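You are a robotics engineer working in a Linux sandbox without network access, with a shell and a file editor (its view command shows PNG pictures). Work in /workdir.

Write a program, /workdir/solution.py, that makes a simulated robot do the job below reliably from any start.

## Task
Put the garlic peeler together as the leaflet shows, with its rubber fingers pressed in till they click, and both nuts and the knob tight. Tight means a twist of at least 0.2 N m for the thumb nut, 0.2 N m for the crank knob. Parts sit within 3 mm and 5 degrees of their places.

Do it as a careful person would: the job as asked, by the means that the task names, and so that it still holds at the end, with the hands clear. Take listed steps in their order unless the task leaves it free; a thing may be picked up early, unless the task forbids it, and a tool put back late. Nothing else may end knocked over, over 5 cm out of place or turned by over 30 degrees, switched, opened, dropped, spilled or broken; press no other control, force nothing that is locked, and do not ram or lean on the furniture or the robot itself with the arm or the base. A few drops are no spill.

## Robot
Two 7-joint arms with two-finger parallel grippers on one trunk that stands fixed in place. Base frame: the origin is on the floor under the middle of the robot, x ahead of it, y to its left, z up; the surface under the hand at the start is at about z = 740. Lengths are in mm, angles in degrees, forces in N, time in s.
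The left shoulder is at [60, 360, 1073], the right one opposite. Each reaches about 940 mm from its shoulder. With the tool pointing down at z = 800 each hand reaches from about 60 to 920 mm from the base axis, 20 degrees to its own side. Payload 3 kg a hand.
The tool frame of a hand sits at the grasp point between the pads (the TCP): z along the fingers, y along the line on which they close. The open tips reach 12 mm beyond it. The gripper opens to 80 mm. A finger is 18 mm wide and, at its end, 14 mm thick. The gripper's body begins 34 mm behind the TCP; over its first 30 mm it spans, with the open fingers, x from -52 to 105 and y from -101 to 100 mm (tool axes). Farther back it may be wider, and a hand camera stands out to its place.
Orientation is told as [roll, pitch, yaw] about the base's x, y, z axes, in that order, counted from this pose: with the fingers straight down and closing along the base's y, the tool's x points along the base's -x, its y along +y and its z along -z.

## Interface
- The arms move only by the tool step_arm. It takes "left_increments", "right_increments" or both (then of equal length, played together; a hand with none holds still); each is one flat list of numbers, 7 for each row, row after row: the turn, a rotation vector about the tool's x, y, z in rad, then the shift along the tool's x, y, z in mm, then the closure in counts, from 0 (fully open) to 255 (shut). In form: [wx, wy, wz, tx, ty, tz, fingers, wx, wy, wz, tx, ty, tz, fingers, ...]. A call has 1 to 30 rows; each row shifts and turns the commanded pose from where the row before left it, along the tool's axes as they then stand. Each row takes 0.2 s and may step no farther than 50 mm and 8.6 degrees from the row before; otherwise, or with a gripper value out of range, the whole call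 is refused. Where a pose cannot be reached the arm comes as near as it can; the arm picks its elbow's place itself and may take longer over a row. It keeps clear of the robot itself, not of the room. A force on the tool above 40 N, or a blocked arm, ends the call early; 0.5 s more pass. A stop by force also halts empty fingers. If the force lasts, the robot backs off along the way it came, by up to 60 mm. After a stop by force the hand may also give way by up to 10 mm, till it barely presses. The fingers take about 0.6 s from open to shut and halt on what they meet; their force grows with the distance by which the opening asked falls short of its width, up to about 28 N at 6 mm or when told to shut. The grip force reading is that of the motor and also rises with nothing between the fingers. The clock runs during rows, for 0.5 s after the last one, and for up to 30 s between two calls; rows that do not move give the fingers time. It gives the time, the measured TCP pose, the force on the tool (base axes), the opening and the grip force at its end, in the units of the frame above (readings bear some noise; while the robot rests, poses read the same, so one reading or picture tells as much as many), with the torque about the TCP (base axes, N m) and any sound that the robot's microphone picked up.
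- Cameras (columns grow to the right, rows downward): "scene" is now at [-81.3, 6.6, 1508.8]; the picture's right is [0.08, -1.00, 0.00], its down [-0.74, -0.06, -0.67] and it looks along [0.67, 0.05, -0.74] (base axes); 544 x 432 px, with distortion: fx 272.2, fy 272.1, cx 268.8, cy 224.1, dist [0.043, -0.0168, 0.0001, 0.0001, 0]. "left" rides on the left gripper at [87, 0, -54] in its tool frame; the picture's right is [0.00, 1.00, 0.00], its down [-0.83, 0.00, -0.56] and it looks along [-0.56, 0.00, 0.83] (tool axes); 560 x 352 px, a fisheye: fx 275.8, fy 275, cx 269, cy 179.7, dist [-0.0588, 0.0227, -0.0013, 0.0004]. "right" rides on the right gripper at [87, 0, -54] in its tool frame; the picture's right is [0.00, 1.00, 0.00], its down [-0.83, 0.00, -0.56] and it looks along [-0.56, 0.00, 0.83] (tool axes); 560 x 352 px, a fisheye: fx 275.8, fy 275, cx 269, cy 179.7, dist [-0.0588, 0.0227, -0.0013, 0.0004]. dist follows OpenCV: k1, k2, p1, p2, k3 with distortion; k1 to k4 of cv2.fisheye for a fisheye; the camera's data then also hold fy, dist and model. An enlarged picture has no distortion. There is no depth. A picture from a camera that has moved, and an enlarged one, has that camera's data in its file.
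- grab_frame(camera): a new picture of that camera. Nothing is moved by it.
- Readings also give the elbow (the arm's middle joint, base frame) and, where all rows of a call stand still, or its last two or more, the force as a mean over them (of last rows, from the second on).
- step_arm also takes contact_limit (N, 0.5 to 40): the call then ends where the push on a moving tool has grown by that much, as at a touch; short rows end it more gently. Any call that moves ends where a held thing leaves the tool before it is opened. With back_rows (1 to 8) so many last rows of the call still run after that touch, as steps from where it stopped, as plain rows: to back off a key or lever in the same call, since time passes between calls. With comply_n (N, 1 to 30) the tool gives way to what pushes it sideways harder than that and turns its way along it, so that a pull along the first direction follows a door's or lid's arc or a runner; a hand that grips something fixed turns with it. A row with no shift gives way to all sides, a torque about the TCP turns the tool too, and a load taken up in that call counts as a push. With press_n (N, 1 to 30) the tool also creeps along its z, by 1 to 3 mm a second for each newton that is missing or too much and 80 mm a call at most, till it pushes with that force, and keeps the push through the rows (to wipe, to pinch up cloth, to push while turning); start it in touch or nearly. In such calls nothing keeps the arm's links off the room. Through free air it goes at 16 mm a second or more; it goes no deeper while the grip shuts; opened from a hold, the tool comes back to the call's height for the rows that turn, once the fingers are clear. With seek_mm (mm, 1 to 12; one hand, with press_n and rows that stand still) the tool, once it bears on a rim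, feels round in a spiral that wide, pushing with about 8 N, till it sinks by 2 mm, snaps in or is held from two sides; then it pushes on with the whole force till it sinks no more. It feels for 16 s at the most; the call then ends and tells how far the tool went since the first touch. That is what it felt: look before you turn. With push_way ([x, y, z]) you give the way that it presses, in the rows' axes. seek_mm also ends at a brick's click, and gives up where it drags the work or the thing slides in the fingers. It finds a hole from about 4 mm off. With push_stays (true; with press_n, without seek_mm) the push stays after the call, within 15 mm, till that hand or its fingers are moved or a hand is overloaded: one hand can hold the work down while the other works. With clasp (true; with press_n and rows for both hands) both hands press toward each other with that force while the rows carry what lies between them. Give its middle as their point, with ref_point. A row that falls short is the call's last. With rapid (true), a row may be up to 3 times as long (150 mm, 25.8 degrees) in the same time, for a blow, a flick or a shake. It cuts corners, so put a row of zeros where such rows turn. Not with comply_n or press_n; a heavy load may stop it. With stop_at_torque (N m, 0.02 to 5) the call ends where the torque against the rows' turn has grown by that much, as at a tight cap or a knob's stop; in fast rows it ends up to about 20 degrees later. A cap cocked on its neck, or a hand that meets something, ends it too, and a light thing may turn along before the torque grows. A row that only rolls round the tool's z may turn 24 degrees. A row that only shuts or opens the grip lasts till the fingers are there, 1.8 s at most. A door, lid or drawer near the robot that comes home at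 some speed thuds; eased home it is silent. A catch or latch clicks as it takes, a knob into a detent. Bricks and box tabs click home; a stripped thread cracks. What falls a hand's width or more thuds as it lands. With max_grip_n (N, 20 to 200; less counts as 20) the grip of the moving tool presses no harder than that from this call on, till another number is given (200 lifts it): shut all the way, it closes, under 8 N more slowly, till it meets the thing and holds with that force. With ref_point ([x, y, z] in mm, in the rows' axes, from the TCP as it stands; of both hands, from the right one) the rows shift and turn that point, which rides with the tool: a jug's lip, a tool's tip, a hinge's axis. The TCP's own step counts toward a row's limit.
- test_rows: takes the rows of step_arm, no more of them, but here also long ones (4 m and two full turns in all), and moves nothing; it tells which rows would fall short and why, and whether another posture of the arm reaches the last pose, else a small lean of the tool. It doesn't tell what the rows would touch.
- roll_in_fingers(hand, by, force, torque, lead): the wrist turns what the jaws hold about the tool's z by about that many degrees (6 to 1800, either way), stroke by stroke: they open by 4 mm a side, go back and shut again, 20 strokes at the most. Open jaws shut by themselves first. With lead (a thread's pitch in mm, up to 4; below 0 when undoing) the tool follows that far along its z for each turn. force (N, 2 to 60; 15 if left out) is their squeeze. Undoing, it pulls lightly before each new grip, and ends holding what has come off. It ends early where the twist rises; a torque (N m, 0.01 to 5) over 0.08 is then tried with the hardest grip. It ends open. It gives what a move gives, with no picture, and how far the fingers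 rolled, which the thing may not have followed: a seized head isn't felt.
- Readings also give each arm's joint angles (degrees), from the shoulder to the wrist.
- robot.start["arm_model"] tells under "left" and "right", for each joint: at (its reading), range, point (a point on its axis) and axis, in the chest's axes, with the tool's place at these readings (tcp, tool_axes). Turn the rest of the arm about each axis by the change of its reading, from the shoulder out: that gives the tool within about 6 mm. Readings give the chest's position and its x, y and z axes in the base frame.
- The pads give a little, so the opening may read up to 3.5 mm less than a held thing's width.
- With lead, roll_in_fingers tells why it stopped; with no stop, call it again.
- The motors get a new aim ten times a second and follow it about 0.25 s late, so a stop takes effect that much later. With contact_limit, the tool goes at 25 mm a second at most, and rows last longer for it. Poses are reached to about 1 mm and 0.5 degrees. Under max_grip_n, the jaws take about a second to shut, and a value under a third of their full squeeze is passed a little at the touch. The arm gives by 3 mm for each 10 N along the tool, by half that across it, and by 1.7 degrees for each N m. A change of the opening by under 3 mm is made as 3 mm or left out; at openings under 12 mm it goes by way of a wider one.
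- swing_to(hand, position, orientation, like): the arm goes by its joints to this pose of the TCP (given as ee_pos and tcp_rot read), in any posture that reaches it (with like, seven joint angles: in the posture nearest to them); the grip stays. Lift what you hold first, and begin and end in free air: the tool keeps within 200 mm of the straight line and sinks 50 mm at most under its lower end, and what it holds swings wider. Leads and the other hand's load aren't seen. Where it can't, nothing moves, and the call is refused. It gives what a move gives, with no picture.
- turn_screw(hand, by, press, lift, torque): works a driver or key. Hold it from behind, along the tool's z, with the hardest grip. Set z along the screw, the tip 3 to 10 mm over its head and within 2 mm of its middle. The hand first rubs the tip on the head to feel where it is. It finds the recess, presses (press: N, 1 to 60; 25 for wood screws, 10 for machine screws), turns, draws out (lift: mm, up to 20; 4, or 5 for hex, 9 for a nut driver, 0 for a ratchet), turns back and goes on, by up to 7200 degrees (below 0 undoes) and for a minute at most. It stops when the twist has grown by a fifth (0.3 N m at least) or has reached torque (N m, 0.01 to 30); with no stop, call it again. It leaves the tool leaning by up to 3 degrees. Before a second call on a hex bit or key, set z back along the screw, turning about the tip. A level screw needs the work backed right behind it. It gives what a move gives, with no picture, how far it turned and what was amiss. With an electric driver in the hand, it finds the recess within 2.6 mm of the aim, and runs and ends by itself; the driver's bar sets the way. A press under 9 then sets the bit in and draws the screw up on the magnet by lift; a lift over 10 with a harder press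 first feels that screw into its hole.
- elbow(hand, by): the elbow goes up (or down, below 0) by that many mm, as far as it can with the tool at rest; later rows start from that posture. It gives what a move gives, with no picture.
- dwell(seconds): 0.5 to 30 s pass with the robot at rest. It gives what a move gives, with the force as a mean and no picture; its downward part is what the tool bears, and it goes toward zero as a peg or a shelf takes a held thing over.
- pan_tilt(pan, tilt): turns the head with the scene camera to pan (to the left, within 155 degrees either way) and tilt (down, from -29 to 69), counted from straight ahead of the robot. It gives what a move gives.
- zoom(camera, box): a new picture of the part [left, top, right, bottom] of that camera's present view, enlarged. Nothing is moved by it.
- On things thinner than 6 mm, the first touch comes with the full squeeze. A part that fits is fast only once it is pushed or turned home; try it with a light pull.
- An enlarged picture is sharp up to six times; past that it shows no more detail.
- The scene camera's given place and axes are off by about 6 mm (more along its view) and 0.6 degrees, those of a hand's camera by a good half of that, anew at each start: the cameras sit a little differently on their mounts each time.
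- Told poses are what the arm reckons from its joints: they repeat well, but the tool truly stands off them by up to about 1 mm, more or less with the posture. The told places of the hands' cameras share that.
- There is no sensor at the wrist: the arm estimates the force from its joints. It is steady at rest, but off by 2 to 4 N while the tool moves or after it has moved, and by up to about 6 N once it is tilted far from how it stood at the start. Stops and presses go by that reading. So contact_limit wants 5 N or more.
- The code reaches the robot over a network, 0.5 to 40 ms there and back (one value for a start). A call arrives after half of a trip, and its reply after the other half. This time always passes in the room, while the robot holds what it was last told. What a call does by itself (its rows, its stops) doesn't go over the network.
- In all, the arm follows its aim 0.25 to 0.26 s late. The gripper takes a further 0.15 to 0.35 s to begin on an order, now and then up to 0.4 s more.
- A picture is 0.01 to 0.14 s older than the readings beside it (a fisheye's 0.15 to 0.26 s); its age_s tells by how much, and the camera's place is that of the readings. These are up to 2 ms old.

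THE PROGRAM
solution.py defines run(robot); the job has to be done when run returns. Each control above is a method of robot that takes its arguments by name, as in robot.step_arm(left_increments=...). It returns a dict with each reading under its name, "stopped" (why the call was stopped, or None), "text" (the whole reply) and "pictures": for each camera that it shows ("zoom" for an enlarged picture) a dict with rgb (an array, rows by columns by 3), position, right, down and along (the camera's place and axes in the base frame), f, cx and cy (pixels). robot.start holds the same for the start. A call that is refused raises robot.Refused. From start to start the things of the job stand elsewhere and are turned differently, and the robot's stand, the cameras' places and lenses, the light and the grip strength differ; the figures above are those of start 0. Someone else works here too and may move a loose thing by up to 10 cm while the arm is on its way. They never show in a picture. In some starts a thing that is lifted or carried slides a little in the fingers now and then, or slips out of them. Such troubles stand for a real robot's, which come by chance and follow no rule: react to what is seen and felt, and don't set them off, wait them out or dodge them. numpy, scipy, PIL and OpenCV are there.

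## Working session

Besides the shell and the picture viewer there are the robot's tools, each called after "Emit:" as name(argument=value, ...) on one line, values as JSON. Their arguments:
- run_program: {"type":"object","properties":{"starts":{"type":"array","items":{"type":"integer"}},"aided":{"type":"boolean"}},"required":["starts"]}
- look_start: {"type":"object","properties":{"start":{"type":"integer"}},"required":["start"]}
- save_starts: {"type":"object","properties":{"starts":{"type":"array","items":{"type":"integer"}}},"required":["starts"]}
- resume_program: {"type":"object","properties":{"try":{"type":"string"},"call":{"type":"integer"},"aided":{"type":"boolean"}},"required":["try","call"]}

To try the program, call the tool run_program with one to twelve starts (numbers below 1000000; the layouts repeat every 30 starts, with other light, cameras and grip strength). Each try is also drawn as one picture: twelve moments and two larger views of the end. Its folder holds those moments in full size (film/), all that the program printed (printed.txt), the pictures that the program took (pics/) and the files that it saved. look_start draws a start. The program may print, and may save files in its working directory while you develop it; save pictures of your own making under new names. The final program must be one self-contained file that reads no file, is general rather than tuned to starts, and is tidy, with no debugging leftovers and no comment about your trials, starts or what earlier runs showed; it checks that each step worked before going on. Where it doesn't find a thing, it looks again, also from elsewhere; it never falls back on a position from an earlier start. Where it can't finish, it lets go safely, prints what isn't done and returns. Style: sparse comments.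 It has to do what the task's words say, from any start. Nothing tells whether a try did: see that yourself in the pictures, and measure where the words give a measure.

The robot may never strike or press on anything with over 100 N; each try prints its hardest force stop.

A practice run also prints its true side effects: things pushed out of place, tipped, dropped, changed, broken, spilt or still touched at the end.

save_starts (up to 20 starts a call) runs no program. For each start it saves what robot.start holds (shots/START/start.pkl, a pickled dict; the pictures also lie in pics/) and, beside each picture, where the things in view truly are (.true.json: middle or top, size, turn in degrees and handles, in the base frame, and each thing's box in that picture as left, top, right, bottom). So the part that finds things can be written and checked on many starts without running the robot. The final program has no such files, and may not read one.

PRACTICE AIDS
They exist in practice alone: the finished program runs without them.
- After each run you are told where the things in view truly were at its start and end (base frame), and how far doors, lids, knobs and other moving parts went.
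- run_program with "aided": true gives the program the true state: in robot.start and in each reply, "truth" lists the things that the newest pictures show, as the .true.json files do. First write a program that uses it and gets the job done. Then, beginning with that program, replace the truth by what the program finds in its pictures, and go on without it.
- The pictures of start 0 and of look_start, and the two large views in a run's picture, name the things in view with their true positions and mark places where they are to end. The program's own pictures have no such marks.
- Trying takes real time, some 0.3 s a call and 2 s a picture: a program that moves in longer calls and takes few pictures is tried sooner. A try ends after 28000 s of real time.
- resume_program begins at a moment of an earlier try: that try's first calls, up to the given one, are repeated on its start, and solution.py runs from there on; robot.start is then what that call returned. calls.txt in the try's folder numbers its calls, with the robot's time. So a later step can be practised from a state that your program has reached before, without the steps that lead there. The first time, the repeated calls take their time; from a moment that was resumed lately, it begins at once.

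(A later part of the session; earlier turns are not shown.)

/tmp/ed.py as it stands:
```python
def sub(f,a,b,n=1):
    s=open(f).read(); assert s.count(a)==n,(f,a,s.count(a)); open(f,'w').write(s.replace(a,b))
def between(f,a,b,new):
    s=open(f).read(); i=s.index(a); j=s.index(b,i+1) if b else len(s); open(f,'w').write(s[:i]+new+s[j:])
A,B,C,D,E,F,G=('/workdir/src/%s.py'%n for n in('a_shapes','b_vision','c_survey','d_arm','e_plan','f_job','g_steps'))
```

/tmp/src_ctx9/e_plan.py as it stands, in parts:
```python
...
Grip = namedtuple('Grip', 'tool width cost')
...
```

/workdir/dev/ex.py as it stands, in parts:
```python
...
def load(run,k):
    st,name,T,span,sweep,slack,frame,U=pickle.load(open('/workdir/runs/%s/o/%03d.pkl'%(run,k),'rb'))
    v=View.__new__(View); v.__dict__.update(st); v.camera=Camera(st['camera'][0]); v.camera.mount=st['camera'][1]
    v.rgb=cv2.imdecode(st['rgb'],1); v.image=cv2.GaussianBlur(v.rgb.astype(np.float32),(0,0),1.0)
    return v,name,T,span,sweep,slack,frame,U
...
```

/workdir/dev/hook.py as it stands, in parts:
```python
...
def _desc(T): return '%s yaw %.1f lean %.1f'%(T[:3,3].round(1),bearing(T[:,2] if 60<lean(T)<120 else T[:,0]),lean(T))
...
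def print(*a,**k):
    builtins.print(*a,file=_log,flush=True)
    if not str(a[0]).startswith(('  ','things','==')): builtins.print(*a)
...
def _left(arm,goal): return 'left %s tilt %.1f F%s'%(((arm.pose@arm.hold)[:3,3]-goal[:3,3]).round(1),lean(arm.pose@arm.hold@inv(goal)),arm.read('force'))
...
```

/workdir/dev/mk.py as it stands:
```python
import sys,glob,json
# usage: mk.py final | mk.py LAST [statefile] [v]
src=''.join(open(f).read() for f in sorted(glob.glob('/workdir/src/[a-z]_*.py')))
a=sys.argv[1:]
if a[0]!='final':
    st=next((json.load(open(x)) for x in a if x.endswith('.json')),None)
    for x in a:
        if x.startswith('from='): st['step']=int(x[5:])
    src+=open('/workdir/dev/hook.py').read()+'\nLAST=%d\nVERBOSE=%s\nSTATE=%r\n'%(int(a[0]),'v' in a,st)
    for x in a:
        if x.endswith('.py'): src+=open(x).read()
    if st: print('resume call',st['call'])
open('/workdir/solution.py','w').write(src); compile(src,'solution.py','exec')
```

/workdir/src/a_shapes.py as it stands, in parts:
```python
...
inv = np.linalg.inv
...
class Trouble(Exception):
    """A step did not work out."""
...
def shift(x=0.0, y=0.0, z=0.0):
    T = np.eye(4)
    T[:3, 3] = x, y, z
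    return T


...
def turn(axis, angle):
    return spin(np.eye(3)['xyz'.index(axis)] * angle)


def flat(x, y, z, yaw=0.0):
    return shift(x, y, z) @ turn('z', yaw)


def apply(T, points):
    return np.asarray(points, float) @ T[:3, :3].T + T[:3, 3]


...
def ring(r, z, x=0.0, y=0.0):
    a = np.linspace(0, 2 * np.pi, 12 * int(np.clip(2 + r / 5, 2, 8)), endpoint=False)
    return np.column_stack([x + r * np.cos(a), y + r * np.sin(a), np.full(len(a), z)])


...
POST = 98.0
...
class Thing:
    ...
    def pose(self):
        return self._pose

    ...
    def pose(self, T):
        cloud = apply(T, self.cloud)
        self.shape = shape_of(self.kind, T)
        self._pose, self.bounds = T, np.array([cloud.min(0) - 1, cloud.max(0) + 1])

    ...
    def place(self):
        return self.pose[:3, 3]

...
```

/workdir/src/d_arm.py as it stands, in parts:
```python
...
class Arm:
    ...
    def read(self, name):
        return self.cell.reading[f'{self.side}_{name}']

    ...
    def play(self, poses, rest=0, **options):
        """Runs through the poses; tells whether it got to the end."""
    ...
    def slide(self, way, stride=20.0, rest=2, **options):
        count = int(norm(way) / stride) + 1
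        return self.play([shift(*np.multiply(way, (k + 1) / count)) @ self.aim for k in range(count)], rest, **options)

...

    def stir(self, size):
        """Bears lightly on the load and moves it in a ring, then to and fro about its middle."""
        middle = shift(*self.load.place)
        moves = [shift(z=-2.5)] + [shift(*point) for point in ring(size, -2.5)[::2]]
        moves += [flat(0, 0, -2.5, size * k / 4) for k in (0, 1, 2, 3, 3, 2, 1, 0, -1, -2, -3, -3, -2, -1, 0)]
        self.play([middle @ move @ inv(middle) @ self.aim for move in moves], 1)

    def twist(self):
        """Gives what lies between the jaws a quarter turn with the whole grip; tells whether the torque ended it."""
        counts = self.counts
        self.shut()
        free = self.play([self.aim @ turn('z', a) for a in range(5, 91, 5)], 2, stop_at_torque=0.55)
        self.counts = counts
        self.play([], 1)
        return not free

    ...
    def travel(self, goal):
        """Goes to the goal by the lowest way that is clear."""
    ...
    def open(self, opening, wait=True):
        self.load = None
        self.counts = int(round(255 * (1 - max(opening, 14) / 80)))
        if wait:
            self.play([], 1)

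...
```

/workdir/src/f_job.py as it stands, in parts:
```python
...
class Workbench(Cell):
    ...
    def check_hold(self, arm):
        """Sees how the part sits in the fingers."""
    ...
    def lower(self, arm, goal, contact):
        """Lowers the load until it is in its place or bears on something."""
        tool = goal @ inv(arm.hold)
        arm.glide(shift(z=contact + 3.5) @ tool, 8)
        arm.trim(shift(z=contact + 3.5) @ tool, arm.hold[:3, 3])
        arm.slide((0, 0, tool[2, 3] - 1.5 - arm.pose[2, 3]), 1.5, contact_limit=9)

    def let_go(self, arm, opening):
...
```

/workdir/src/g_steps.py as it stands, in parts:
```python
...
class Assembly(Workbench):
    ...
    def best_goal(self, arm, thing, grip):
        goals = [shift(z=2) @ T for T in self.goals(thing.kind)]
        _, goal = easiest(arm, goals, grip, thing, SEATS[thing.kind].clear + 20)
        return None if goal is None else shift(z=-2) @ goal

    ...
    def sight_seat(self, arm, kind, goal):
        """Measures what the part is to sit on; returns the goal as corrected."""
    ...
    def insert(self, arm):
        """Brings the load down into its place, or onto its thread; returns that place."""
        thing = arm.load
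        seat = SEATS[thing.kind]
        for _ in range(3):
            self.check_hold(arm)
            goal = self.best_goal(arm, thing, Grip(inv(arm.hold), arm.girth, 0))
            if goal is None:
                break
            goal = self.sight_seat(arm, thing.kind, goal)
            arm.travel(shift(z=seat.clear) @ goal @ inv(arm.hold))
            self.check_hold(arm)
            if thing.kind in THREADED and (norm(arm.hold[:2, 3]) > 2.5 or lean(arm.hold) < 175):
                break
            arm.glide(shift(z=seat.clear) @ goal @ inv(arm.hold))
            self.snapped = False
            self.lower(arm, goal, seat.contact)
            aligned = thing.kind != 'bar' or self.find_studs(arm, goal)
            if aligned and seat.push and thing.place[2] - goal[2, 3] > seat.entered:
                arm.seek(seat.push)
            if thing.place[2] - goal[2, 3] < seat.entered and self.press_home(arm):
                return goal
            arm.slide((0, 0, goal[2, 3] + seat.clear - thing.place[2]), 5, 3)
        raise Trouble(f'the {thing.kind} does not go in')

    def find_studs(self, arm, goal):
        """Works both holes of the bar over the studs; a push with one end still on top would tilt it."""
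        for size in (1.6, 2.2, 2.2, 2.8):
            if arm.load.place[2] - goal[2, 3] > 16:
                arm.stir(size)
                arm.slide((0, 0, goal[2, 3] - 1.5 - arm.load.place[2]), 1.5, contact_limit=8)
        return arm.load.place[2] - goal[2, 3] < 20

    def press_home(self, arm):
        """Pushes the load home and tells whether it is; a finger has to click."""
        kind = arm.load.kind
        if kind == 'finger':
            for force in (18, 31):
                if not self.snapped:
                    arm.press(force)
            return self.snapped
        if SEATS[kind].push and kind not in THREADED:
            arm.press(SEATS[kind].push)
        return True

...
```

```bash
cd /workdir; python - <<'E'
exec(open('/tmp/ed.py').read())
between(D,'    def stir(','    def twist(','''    def stir(self, middle, size):
        """Moves the load in a ring about a pose, then turns it to and fro there."""
        moves = [shift(*point) for point in ring(size, 0)[::2]]
        moves += [turn('z', size * k / 4) for k in (0, 1, 2, 3, 3, 2, 1, 0, -1, -2, -3, -3, -2, -1, 0)]
        self.play([middle @ move @ inv(self.hold) for move in moves], 1)

    def sink(self, height):
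        self.slide((0, 0, height - self.load.place[2]), 1.5, contact_limit=9)

''')
sub(F,"        arm.slide((0, 0, tool[2, 3] - 1.5 - arm.pose[2, 3]), 1.5, contact_limit=9)\n","        arm.sink(goal[2, 3] - 1.5)\n")
sub(G,'''            self.lower(arm, goal, seat.contact)
            aligned = thing.kind != 'bar' or self.find_studs(arm, goal)
            if aligned and seat.push''','''            (self.lower_over_studs if thing.kind == 'bar' else self.lower)(arm, goal, seat.contact)
            if seat.push''')
between(G,'    def find_studs(','    def press_home(','''    def lower_over_studs(self, arm, goal, contact):
        """Sees that both studs have entered the bar; pushed with one end still on top, it would tilt and jam."""
        tops = shift(z=contact) @ goal
        for size in (0, 1.8, 2.5, 3.2):
            self.lower(arm, shift(z=-2) @ tops, 2)
            if size:
                arm.stir(shift(z=-3.5) @ tops, size)
            arm.sink(tops[2, 3] - 6)
            self.check_hold(arm)
            if apply(arm.pose @ arm.hold, [(POST, 0, 0), (-POST, 0, 0)])[:, 2].max() < tops[2, 3] - 2.5:
                return arm.sink(goal[2, 3] - 1.5)
            arm.slide((0, 0, 20), 4, 3)
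            self.check_hold(arm)
        raise Trouble('the bar does not go over the studs')

''')
E
cat > dev/x_bar.py <<'E'

_ins=Assembly.insert
def _insert(self,arm):
    thing=arm.load
    if thing.kind=='bar':
        self.check_hold(arm)
        goal0=self.best_goal(arm,thing,Grip(inv(arm.hold),arm.girth,0))
        goal0=self.sight_seat(arm,'bar',goal0)
        for off in ((0,0,0),(0.7,-1.2,1.0),(0.7,0,-0.7),(0.7,1.2,0),(-1.0,-2.5,0.3),(0.7,-1.2,0),(2.5,-0.5,-0.6)):
            print('  OFF',off,'goal',_desc(goal0))
            goal=goal0@flat(off[0],off[1],0,off[2])
            self.check_hold(arm); arm.travel(shift(z=50)@goal@inv(arm.hold)); self.check_hold(arm)
            try:
                self.lower_over_studs(arm,goal,24)
                self.check_hold(arm)
                print('  RESULT',_left(arm,goal))
            except Trouble as e: print('  RESULT',e)
            arm.slide((0,0,goal[2,3]+50-thing.place[2]),5,3)
    return _ins(self,arm)
Assembly.insert=_insert
E
python dev/mk.py 11 runs/031_start17/state10.json dev/x_bar.py
```

```text
resume call 467
```

Emit:
resume_program(try="031_start17", call=467, aided=true)

```text
start 17: the program ran to its end; ended at 1066 s after 155 calls; force stops 0; side effects: none; picture: runs/033_start17/film.png
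truly, at the start (base frame, mm): peeler base middle [620.0, 162.0, 798.0], turned -88.0 degrees; skin pan middle [655.0, 450.0, 751.0], turned 100.0 degrees; peeler rotor middle [475.0, 367.0, 757.0], turned -178.0 degrees; drive shaft middle [440.0, -147.0, 790.0], turned -90.0 degrees; peeling drum middle [650.0, -159.0, 776.0], turned -86.0 degrees; bearing bar middle [513.0, 150.0, 757.0], turned -90.0 degrees; brass bush middle [366.0, 71.0, 749.0], turned 16.0 degrees; peeler crank middle [441.0, 493.0, 764.0], turned 122.0 degrees; rubber finger middle [348.0, 161.0, 747.0], turned 167.0 degrees; rubber finger middle [468.0, 231.0, 747.0], turned -62.0 degrees; rubber finger middle [520.0, -65.0, 747.0], turned -25.0 degrees; rubber finger middle [496.0, -111.0, 747.0], turned 66.0 degrees; rubber finger middle [471.0, 71.0, 747.0], turned -144.0 degrees; rubber finger middle [722.0, 35.0, 747.0], turned 61.0 degrees; thumb nut middle [397.0, 266.0, 748.0], turned -86.0 degrees; thumb nut middle [369.0, -102.0, 748.0], turned 92.0 degrees
truly, at the end (base frame, mm): peeler base middle [620.0, 162.0, 798.0], turned -88.0 degrees; skin pan middle [620.0, 162.0, 766.0], turned 38.0 degrees; peeler rotor middle [620.0, 162.0, 782.0], turned 155.0 degrees; drive shaft middle [620.0, 162.0, 830.0], turned -24.0 degrees; peeling drum middle [621.0, 162.0, 794.0], turned -29.0 degrees; bearing bar middle [620.0, 162.0, 837.0], turned 92.0 degrees; brass bush middle [366.0, 71.0, 749.0], turned 16.0 degrees; peeler crank middle [441.0, 493.0, 764.0], turned 122.0 degrees; rubber finger middle [657.0, 144.0, 787.0], turned -49.0 degrees; rubber finger middle [586.0, 138.0, 787.0], turned 12.0 degrees; rubber finger middle [583.0, 179.0, 787.0], turned 116.0 degrees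; rubber finger middle [616.0, 203.0, 787.0], turned 145.0 degrees; rubber finger middle [654.0, 185.0, 787.0], turned -128.0 degrees; thumb nut middle [397.0, 266.0, 748.0], turned -86.0 degrees; thumb nut middle [369.0, -102.0, 748.0], turned 92.0 degrees; crank knob middle [368.0, 10.0, 750.0], turned -82.0 degrees
all done, real 456
```

```bash
cd /workdir; grep -v "TRUTH" runs/033_start17/log.txt | sed 's/stopped in row.*/STOP/; s/l check_hold bar share/ch/; s/{.contact_limit.: 9}//' | cut -c1-125 | tail -n +8
```

```text
  [4] l spot stud share 0.55 d[ 0.5 -0.2  0.6] r[-0. -0.  0.] -> [625.9  64.1 740.6] yaw 92.2 lean 0.0
  [5] l spot stud share 0.64 d[-0.2  0.2  0.7] r[ 0. -0. -0.] -> [618.2 260.2 740.7] yaw 92.2 lean 0.0
  OFF (0, 0, 0) goal [622.  162.2 832. ] yaw -87.8 lean 0.0
  [6] ch 0.86 d[-0.2  0.1  0.2] r[ 0.   0.1 -0. ] -> [667.3 198.1 908.8] yaw -87.6 lean 0.0
  [7] ch 0.88 d[0. 0. 0.] r[ 0.2  0.  -0. ] -> [622.  162.1 881.5] yaw -88.1 lean 0.0
  #488 t862  l  p[621.0 161.8 866.5] e[-0.4 0.1 -0.5] F[0 1 0] w37.7  
  > lower left [-0.4  0.1 -1.9] tilt 0.2 F[0.4, 1.0, 0.3]
  #489 t864  l  p[621.0 161.9 864.7] e[-0.4 0.2 -0.3] F[0 1 -1] w37.7  
  [8] ch 0.84 d[ 0.3 -0.  -0. ] r[-0.  -0.9  0. ] -> [621.8 162.3 850.2] yaw -87.8 lean 0.7
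  #491 t866  l  p[621.1 161.9 856.9] e[-0.3 0.2 11.7] F[1 1 2] w37.7  STOP
  [9] ch 0.79 d[-0.9 -0.1 -0. ] r[-0.2  0.5  0. ] -> [622.1 161.6 842.2] yaw -87.8 lean 0.0
  RESULT left [-0.3 -0.4 10.5] tilt 0.2 F[1.3, 1.4, 2.0]
  OFF (0.7, -1.2, 1.0) goal [622.  162.2 832. ] yaw -87.8 lean 0.0
  [10] ch 0.86 d[ 0.7 -0.   0.1] r[0.  0.1 0. ] -> [622.  162.9 881.3] yaw -87.4 lean 0.0
  [11] ch 0.90 d[-0.   0.1  0. ] r[ 0.2  0.  -0. ] -> [620.9 161.2 881.7] yaw -86.9 lean 0.0
  #498 t875  l  p[620.5 161.0 871.1] e[0.3 0.1 4.3] F[2 1 -2] w37.7  STOP
  > lower left [0.3 0.1 2.7] tilt 0.3 F[1.6, 0.8, -1.5]
  #499 t876  l  p[621.0 160.8 870.9] e[0.5 -0.2 6.5] F[0 1 1] w37.7  STOP
  [12] ch 0.81 d[-0.1  0.  -0.1] r[ 0.  -0.1 -0. ] -> [621.8 161.3 856.1] yaw -86.9 lean 0.0
  [13] ch 0.88 d[0.1 0.  0. ] r[ 0. -0. -0.] -> [621.7 161.3 875.7] yaw -86.8 lean 0.0
  #505 t884  l  p[619.8 161.0 870.6] e[-0.8 0.2 3.8] F[-1 2 5] w37.7  
  > lower left [-0.4  0.1  2.2] tilt 0.3 F[-1.2, 1.8, 5.3]
  #507 t891  l  p[620.1 161.1 864.6] e[-0.1 0.1 0.1] F[3 3 0] w37.7  
  [14] ch 0.84 d[ 0.2  0.  -0.1] r[-0.1 -0.9  0.4] -> [621.  162.  850.1] yaw -87.8 lean 0.9
  #509 t894  l  p[620.2 161.1 856.8] e[0.0 0.1 12.0] F[2 0 0] w37.7  STOP
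  [15] ch 0.78 d[ 0.3  0.1 -0.2] r[0.8 0.3 0.2] -> [621.1 161.9 842.7] yaw -87.9 lean 0.5
  RESULT left [ 0.   0.6 10.6] tilt 0.5 F[1.6, 0.4, 0.4]
  OFF (0.7, 0, -0.7) goal [622.  162.2 832. ] yaw -87.8 lean 0.0
  [16] ch 0.87 d[-0.4  0.   0.1] r[ 0.2  0.5 -0.2] -> [620.8 161.6 881.4] yaw -87.1 lean 0.8
  [17] ch 0.87 d[ 0.1 -0.1 -0. ] r[-0.2 -0.  -0. ] -> [622.4 161.8 882. ] yaw -88.6 lean 0.1
  #516 t902  l  p[622.0 160.5 870.3] e[0.7 -0.3 3.7] F[-1 1 7] w37.7  
  > lower left [ 0.7 -0.3  2.1] tilt 0.1 F[-0.9, 1.3, 6.6]
  #517 t904  l  p[621.9 160.6 870.2] e[0.6 -0.2 9.6] F[0 2 1] w37.7  STOP
  [18] ch 0.84 d[-0.1 -0.1  0. ] r[-0.2  0.4 -0.1] -> [622.5 161.2 856.1] yaw -88.2 lean 0.0
  [19] ch 0.88 d[-0.   0.1  0. ] r[ 0.  0. -0.] -> [622.4 161.2 875.7] yaw -88.1 lean 0.9
  #523 t911  l  p[621.8 161.0 870.2] e[0.9 0.1 3.3] F[-1 2 7] w37.7  
  > lower left [0.6 0.1 1.9] tilt 0.3 F[-1.1, 2.3, 6.9]
  #525 t918  l  p[621.2 161.2 865.3] e[-0.1 0.3 0.5] F[-2 1 -1] w37.7  
  [20] ch 0.85 d[ 0.   0.  -0.1] r[ 0.2  1.9 -0.5] -> [622.2 162.5 850.9] yaw -87.9 lean 2.3
  [21] ch 0.87 d[ 0.1 -0.   0. ] r[ 0.2 -0.   0. ] -> [622.6 162.2 870.3] yaw -88.2 lean 2.1
  #531 t926  l  p[621.6 160.3 870.9] e[0.4 -0.2 3.9] F[1 0 -1] w37.7  STOP
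  > lower left [ 0.3 -0.5  2.7] tilt 0.0 F[0.9, 0.4, -1.1]
  #533 t933  l  p[620.9 161.4 865.0] e[-0.4 0.6 -0.4] F[-2 3 0] w37.7  
  [22] ch 0.84 d[-0.2  0.  -0.1] r[-0.1  0.9 -0.3] -> [622.  162.2 850.8] yaw -87.8 lean 1.3
  #535 t935  l  p[620.8 161.5 856.4] e[-0.5 0.7 11.4] F[0 2 1] w37.7  STOP
  [23] ch 0.72 d[-0.3 -0.  -0.2] r[-0.1 -0.3  0.2] -> [621.9 161.9 842.4] yaw -88.0 lean 0.8
  RESULT left [-0.4  0.4 10.5] tilt 0.6 F[-0.4, 1.6, 1.1]
  OFF (0.7, 1.2, 0) goal [622.  162.2 832. ] yaw -87.8 lean 0.0
  [24] ch 0.88 d[-0.1 -0.   0.2] r[-0.3 -0.3 -0.1] -> [622.5 161.1 881.9] yaw -87.9 lean 0.6
  [25] ch 0.88 d[-0.  -0.   0.1] r[-0.3  0.  -0. ] -> [623.5 161.2 882.2] yaw -87.9 lean 0.2
  #543 t945  l  p[623.4 161.7 870.2] e[1.1 0.5 4.0] F[0 2 6] w37.7  
  > lower left [0.9 0.3 2. ] tilt 0.3 F[-0.3, 1.6, 5.7]
  #544 t946  l  p[623.3 161.7 870.1] e[1.0 0.5 9.9] F[2 0 0] w37.7  STOP
  [26] ch 0.87 d[ 0.6 -0.  -0.1] r[-0.1 -0.   0.1] -> [624.2 162.5 856. ] yaw -88.0 lean 0.0
  [27] ch 0.80 d[-1.8 -0.   0.1] r[-0.1  0.   0. ] -> [623.7 160.7 875.3] yaw -88.0 lean 0.4
  #550 t954  l  p[622.9 163.2 870.0] e[0.5 0.9 3.4] F[2 2 5] w37.7  
  > lower left [0.4 0.6 1.9] tilt 0.0 F[1.9, 1.5, 4.7]
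  #552 t961  l  p[621.1 162.1 863.4] e[-1.4 -0.5 -0.7] F[-2 -1 1] w37.7  
  [28] ch 0.76 d[-0.7  0.  -0.1] r[-0.2 -0.8 -0. ] -> [622.1 160.4 849.6] yaw -87.8 lean 1.2
  #554 t964  l  p[621.0 162.4 855.9] e[-1.5 -0.2 10.6] F[0 -1 2] w37.7  STOP
  [29] ch 0.82 d[ 1.  -0.1 -0.1] r[-0.4  0.9  0. ] -> [621.6 161.6 842.1] yaw -87.9 lean 0.3
  RESULT left [-1.6  0.2 10. ] tilt 0.3 F[-0.2, -0.7, 2.5]
  OFF (-1.0, -2.5, 0.3) goal [622.  162.2 832. ] yaw -87.8 lean 0.0
  [30] ch 0.84 d[0.1 0.1 0.1] r[-0.   0.1  0. ] -> [623.1 163.  881.8] yaw -87.9 lean 0.5
  [31] ch 0.91 d[ 0.7 -0.  -0. ] r[-0.  0.  0.] -> [620.1 163.6 881.5] yaw -87.4 lean 0.5
  #564 t976  l  p[618.9 162.9 869.9] e[-0.2 0.3 3.4] F[0 1 4] w37.7  
  > lower left [ 0.  -0.2  1.9] tilt 0.1 F[0.0, 1.0, 3.8]
  #565 t978  l  p[619.4 161.9 864.5] e[0.3 -0.7 3.9] F[2 -3 5] w37.7  
  [32] ch 0.79 d[-1.6 -0.  -0. ] r[-0.3  3.   0. ] -> [620.5 161.1 850.8] yaw -87.2 lean 3.5
  [33] ch 0.80 d[-0.1 -0.   0.1] r[-0.2  0.8 -0.1] -> [619.9 162.1 866.5] yaw -87.2 lean 3.9
  #570 t984  l  p[619.2 165.1 869.8] e[0.4 0.3 3.4] F[-2 1 7] w37.7  
  > lower left [0.4 0.3 1.9] tilt 0.2 F[-1.7, 1.2, 6.8]
  #572 t991  l  p[620.3 162.8 864.8] e[1.5 -2.0 1.2] F[5 -3 1] w37.7  
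  [34] ch 0.78 d[-1.6 -0.   0. ] r[-0.3  1.5  0.1] -> [621.3 160.1 851. ] yaw -87.8 lean 1.2
  #574 t994  l  p[620.1 162.7 855.8] e[1.3 -2.1 12.7] F[5 -1 -2] w37.7  STOP
  [35] ch 0.86 d[ 1.9  0.  -0.2] r[ 0.3 -0.7  0.2] -> [621.  161.6 842. ] yaw -87.9 lean 0.0
  RESULT left [ 1.4 -1.8 10.1] tilt 0.4 F[4.8, -0.6, -1.7]
  OFF (0.7, -1.2, 0) goal [622.  162.2 832. ] yaw -87.8 lean 0.0
  [36] ch 0.93 d[ 0.3  0.  -0.1] r[-0.   0.5 -0.2] -> [619.4 164.2 881.1] yaw -87.8 lean 1.3
  [37] ch 0.89 d[ 0. -0. -0.] r[ 0.1 -0.1  0. ] -> [622.  161.8 882.5] yaw -87.8 lean 0.0
  #581 t1002  l  p[620.2 162.4 865.9] e[0.0 -0.1 -0.7] F[3 2 -2] w37.7  
  > lower left [ 0.1 -0.1 -1.7] tilt 0.3 F[2.7, 1.7, -1.8]
  #582 t1003  l  p[620.1 162.5 863.5] e[-0.1 0.0 -0.8] F[3 1 0] w37.7  
  [38] ch 0.87 d[ 1.4 -0.  -0.2] r[-0.2  0.  -0. ] -> [621.  162.7 849.9] yaw -87.8 lean 0.0
  #584 t1006  l  p[620.1 162.4 851.0] e[-0.1 -0.1 6.1] F[1 0 -2] w37.7  STOP
  [39] ch 0.89 d[-1.7 -0.1  0.3] r[-0.3  2.7  0.3] -> [621.  162.  837.2] yaw -87.8 lean 3.1
  RESULT left [-0.1  0.3  5.4] tilt 3.1 F[1.3, -0.4, -1.9]
  OFF (2.5, -0.5, -0.6) goal [622.  162.2 832. ] yaw -87.8 lean 0.0
  [40] ch 0.94 d[-0.   0.1  0. ] r[ 0.4 -0.  -0.1] -> [620.4 161.7 881.5] yaw -87.8 lean 2.4
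  [41] ch 0.94 d[-0.  0. -0.] r[ 0. -0. -0.] -> [621.6 159.9 882.2] yaw -88.4 lean 0.5
  #591 t1015  l  p[621.6 160.8 869.6] e[0.6 -0.2 3.5] F[2 2 0] w37.7  STOP
  > lower left [ 0.6 -0.3  2.1] tilt 0.4 F[2.2, 2.2, 0.3]
  #592 t1016  l  p[621.8 160.8 869.5] e[0.2 0.0 6.0] F[2 3 1] w37.7  STOP
  [42] ch 0.94 d[-0.   0.1 -0.1] r[ 0.5  0.3 -0.1] -> [622.7 159.5 856.1] yaw -88.4 lean 1.1
  [43] ch 0.97 d[-0.  0.  0.] r[-0. -0. -0.] -> [621.8 159.6 875.9] yaw -88.4 lean 0.8
  #597 t1023  l  p[621.6 160.8 869.5] e[0.7 -0.3 4.1] F[-1 3 7] w37.7  
  > lower left [ 0.8 -0.2  2. ] tilt 0.2 F[-1.0, 3.0, 6.6]
  #599 t1030  l  p[620.9 162.3 863.5] e[0.0 1.2 -0.3] F[2 3 0] w37.7  
  [44] ch 0.96 d[-0.1  0.1 -0.1] r[ 0.4  1.3 -0.3] -> [621.4 161.3 850.2] yaw -87.9 lean 1.6
  #601 t1034  l  p[620.6 162.6 845.3] e[-0.3 1.5 1.0] F[0 5 4] w37.7  
  [45] ch 0.83 d[ 0.1 -0.1 -0.1] r[-0.2 -0.9  0. ] -> [621.4 161.4 832.1] yaw -87.9 lean 0.7
  RESULT left [-0.3  1.6  0. ] tilt 0.3 F[0.1, 4.9, 4.1]
  [46] ch 0.95 d[ 0.1 -0.   0. ] r[-0.3 -0.2  0.1] -> [621.4 159.4 881.2] yaw -88.0 lean 0.5
  [47] l spot stud share 0.67 d[-0.4 -0.8  0. ] r[-0.  0.  0.] -> [625.5  63.5 740. ] yaw 92.2 lean 0.0
  [48] l spot stud share 0.69 d[-0.   0.2  0.2] r[0. 0. 0.] -> [617.8 259.5 740.2] yaw 92.2 lean 0.0
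  [49] ch 0.96 d[ 0. -0.  0.] r[ 0. -0.  0.] -> [622.1 161.5 882.1] yaw -87.5 lean 0.0
  #613 t1050  l  p[620.9 162.6 866.0] e[-0.0 -0.2 0.2] F[1 2 0] w37.7  
  > lower left [-0.1 -0.2 -1.3] tilt 0.3 F[1.4, 2.3, -0.3]
  #614 t1052  l  p[621.1 162.6 863.2] e[0.2 -0.2 0.1] F[1 2 0] w37.7  
  [50] ch 0.96 d[ 0.   0.1 -0.1] r[ 0.4  0.  -0.1] -> [621.8 161.4 849.8] yaw -88.0 lean 0.0
  #616 t1055  l  p[621.1 163.0 845.3] e[0.2 0.2 1.6] F[1 4 4] w37.7  
  #617 t1057  l {'contact_limit': 12} p[621.0 163.0 845.3] e[0.1 0.2 13.6] F[1 3 2] w37.7  STOP
  > pressed snap False z 0.1 F[0.6, 2.9, 1.9]
  [51] l spot bar share 0.93 d[-0.1  1.3  0.6] r[ 0.   0.  -0.2] -> [621.6 162.8 832.6] yaw -88.0 lean 0.0
all done, real 456
```

```bash
cd /workdir; python dev/mk.py 16
```

```text
(no output)
```

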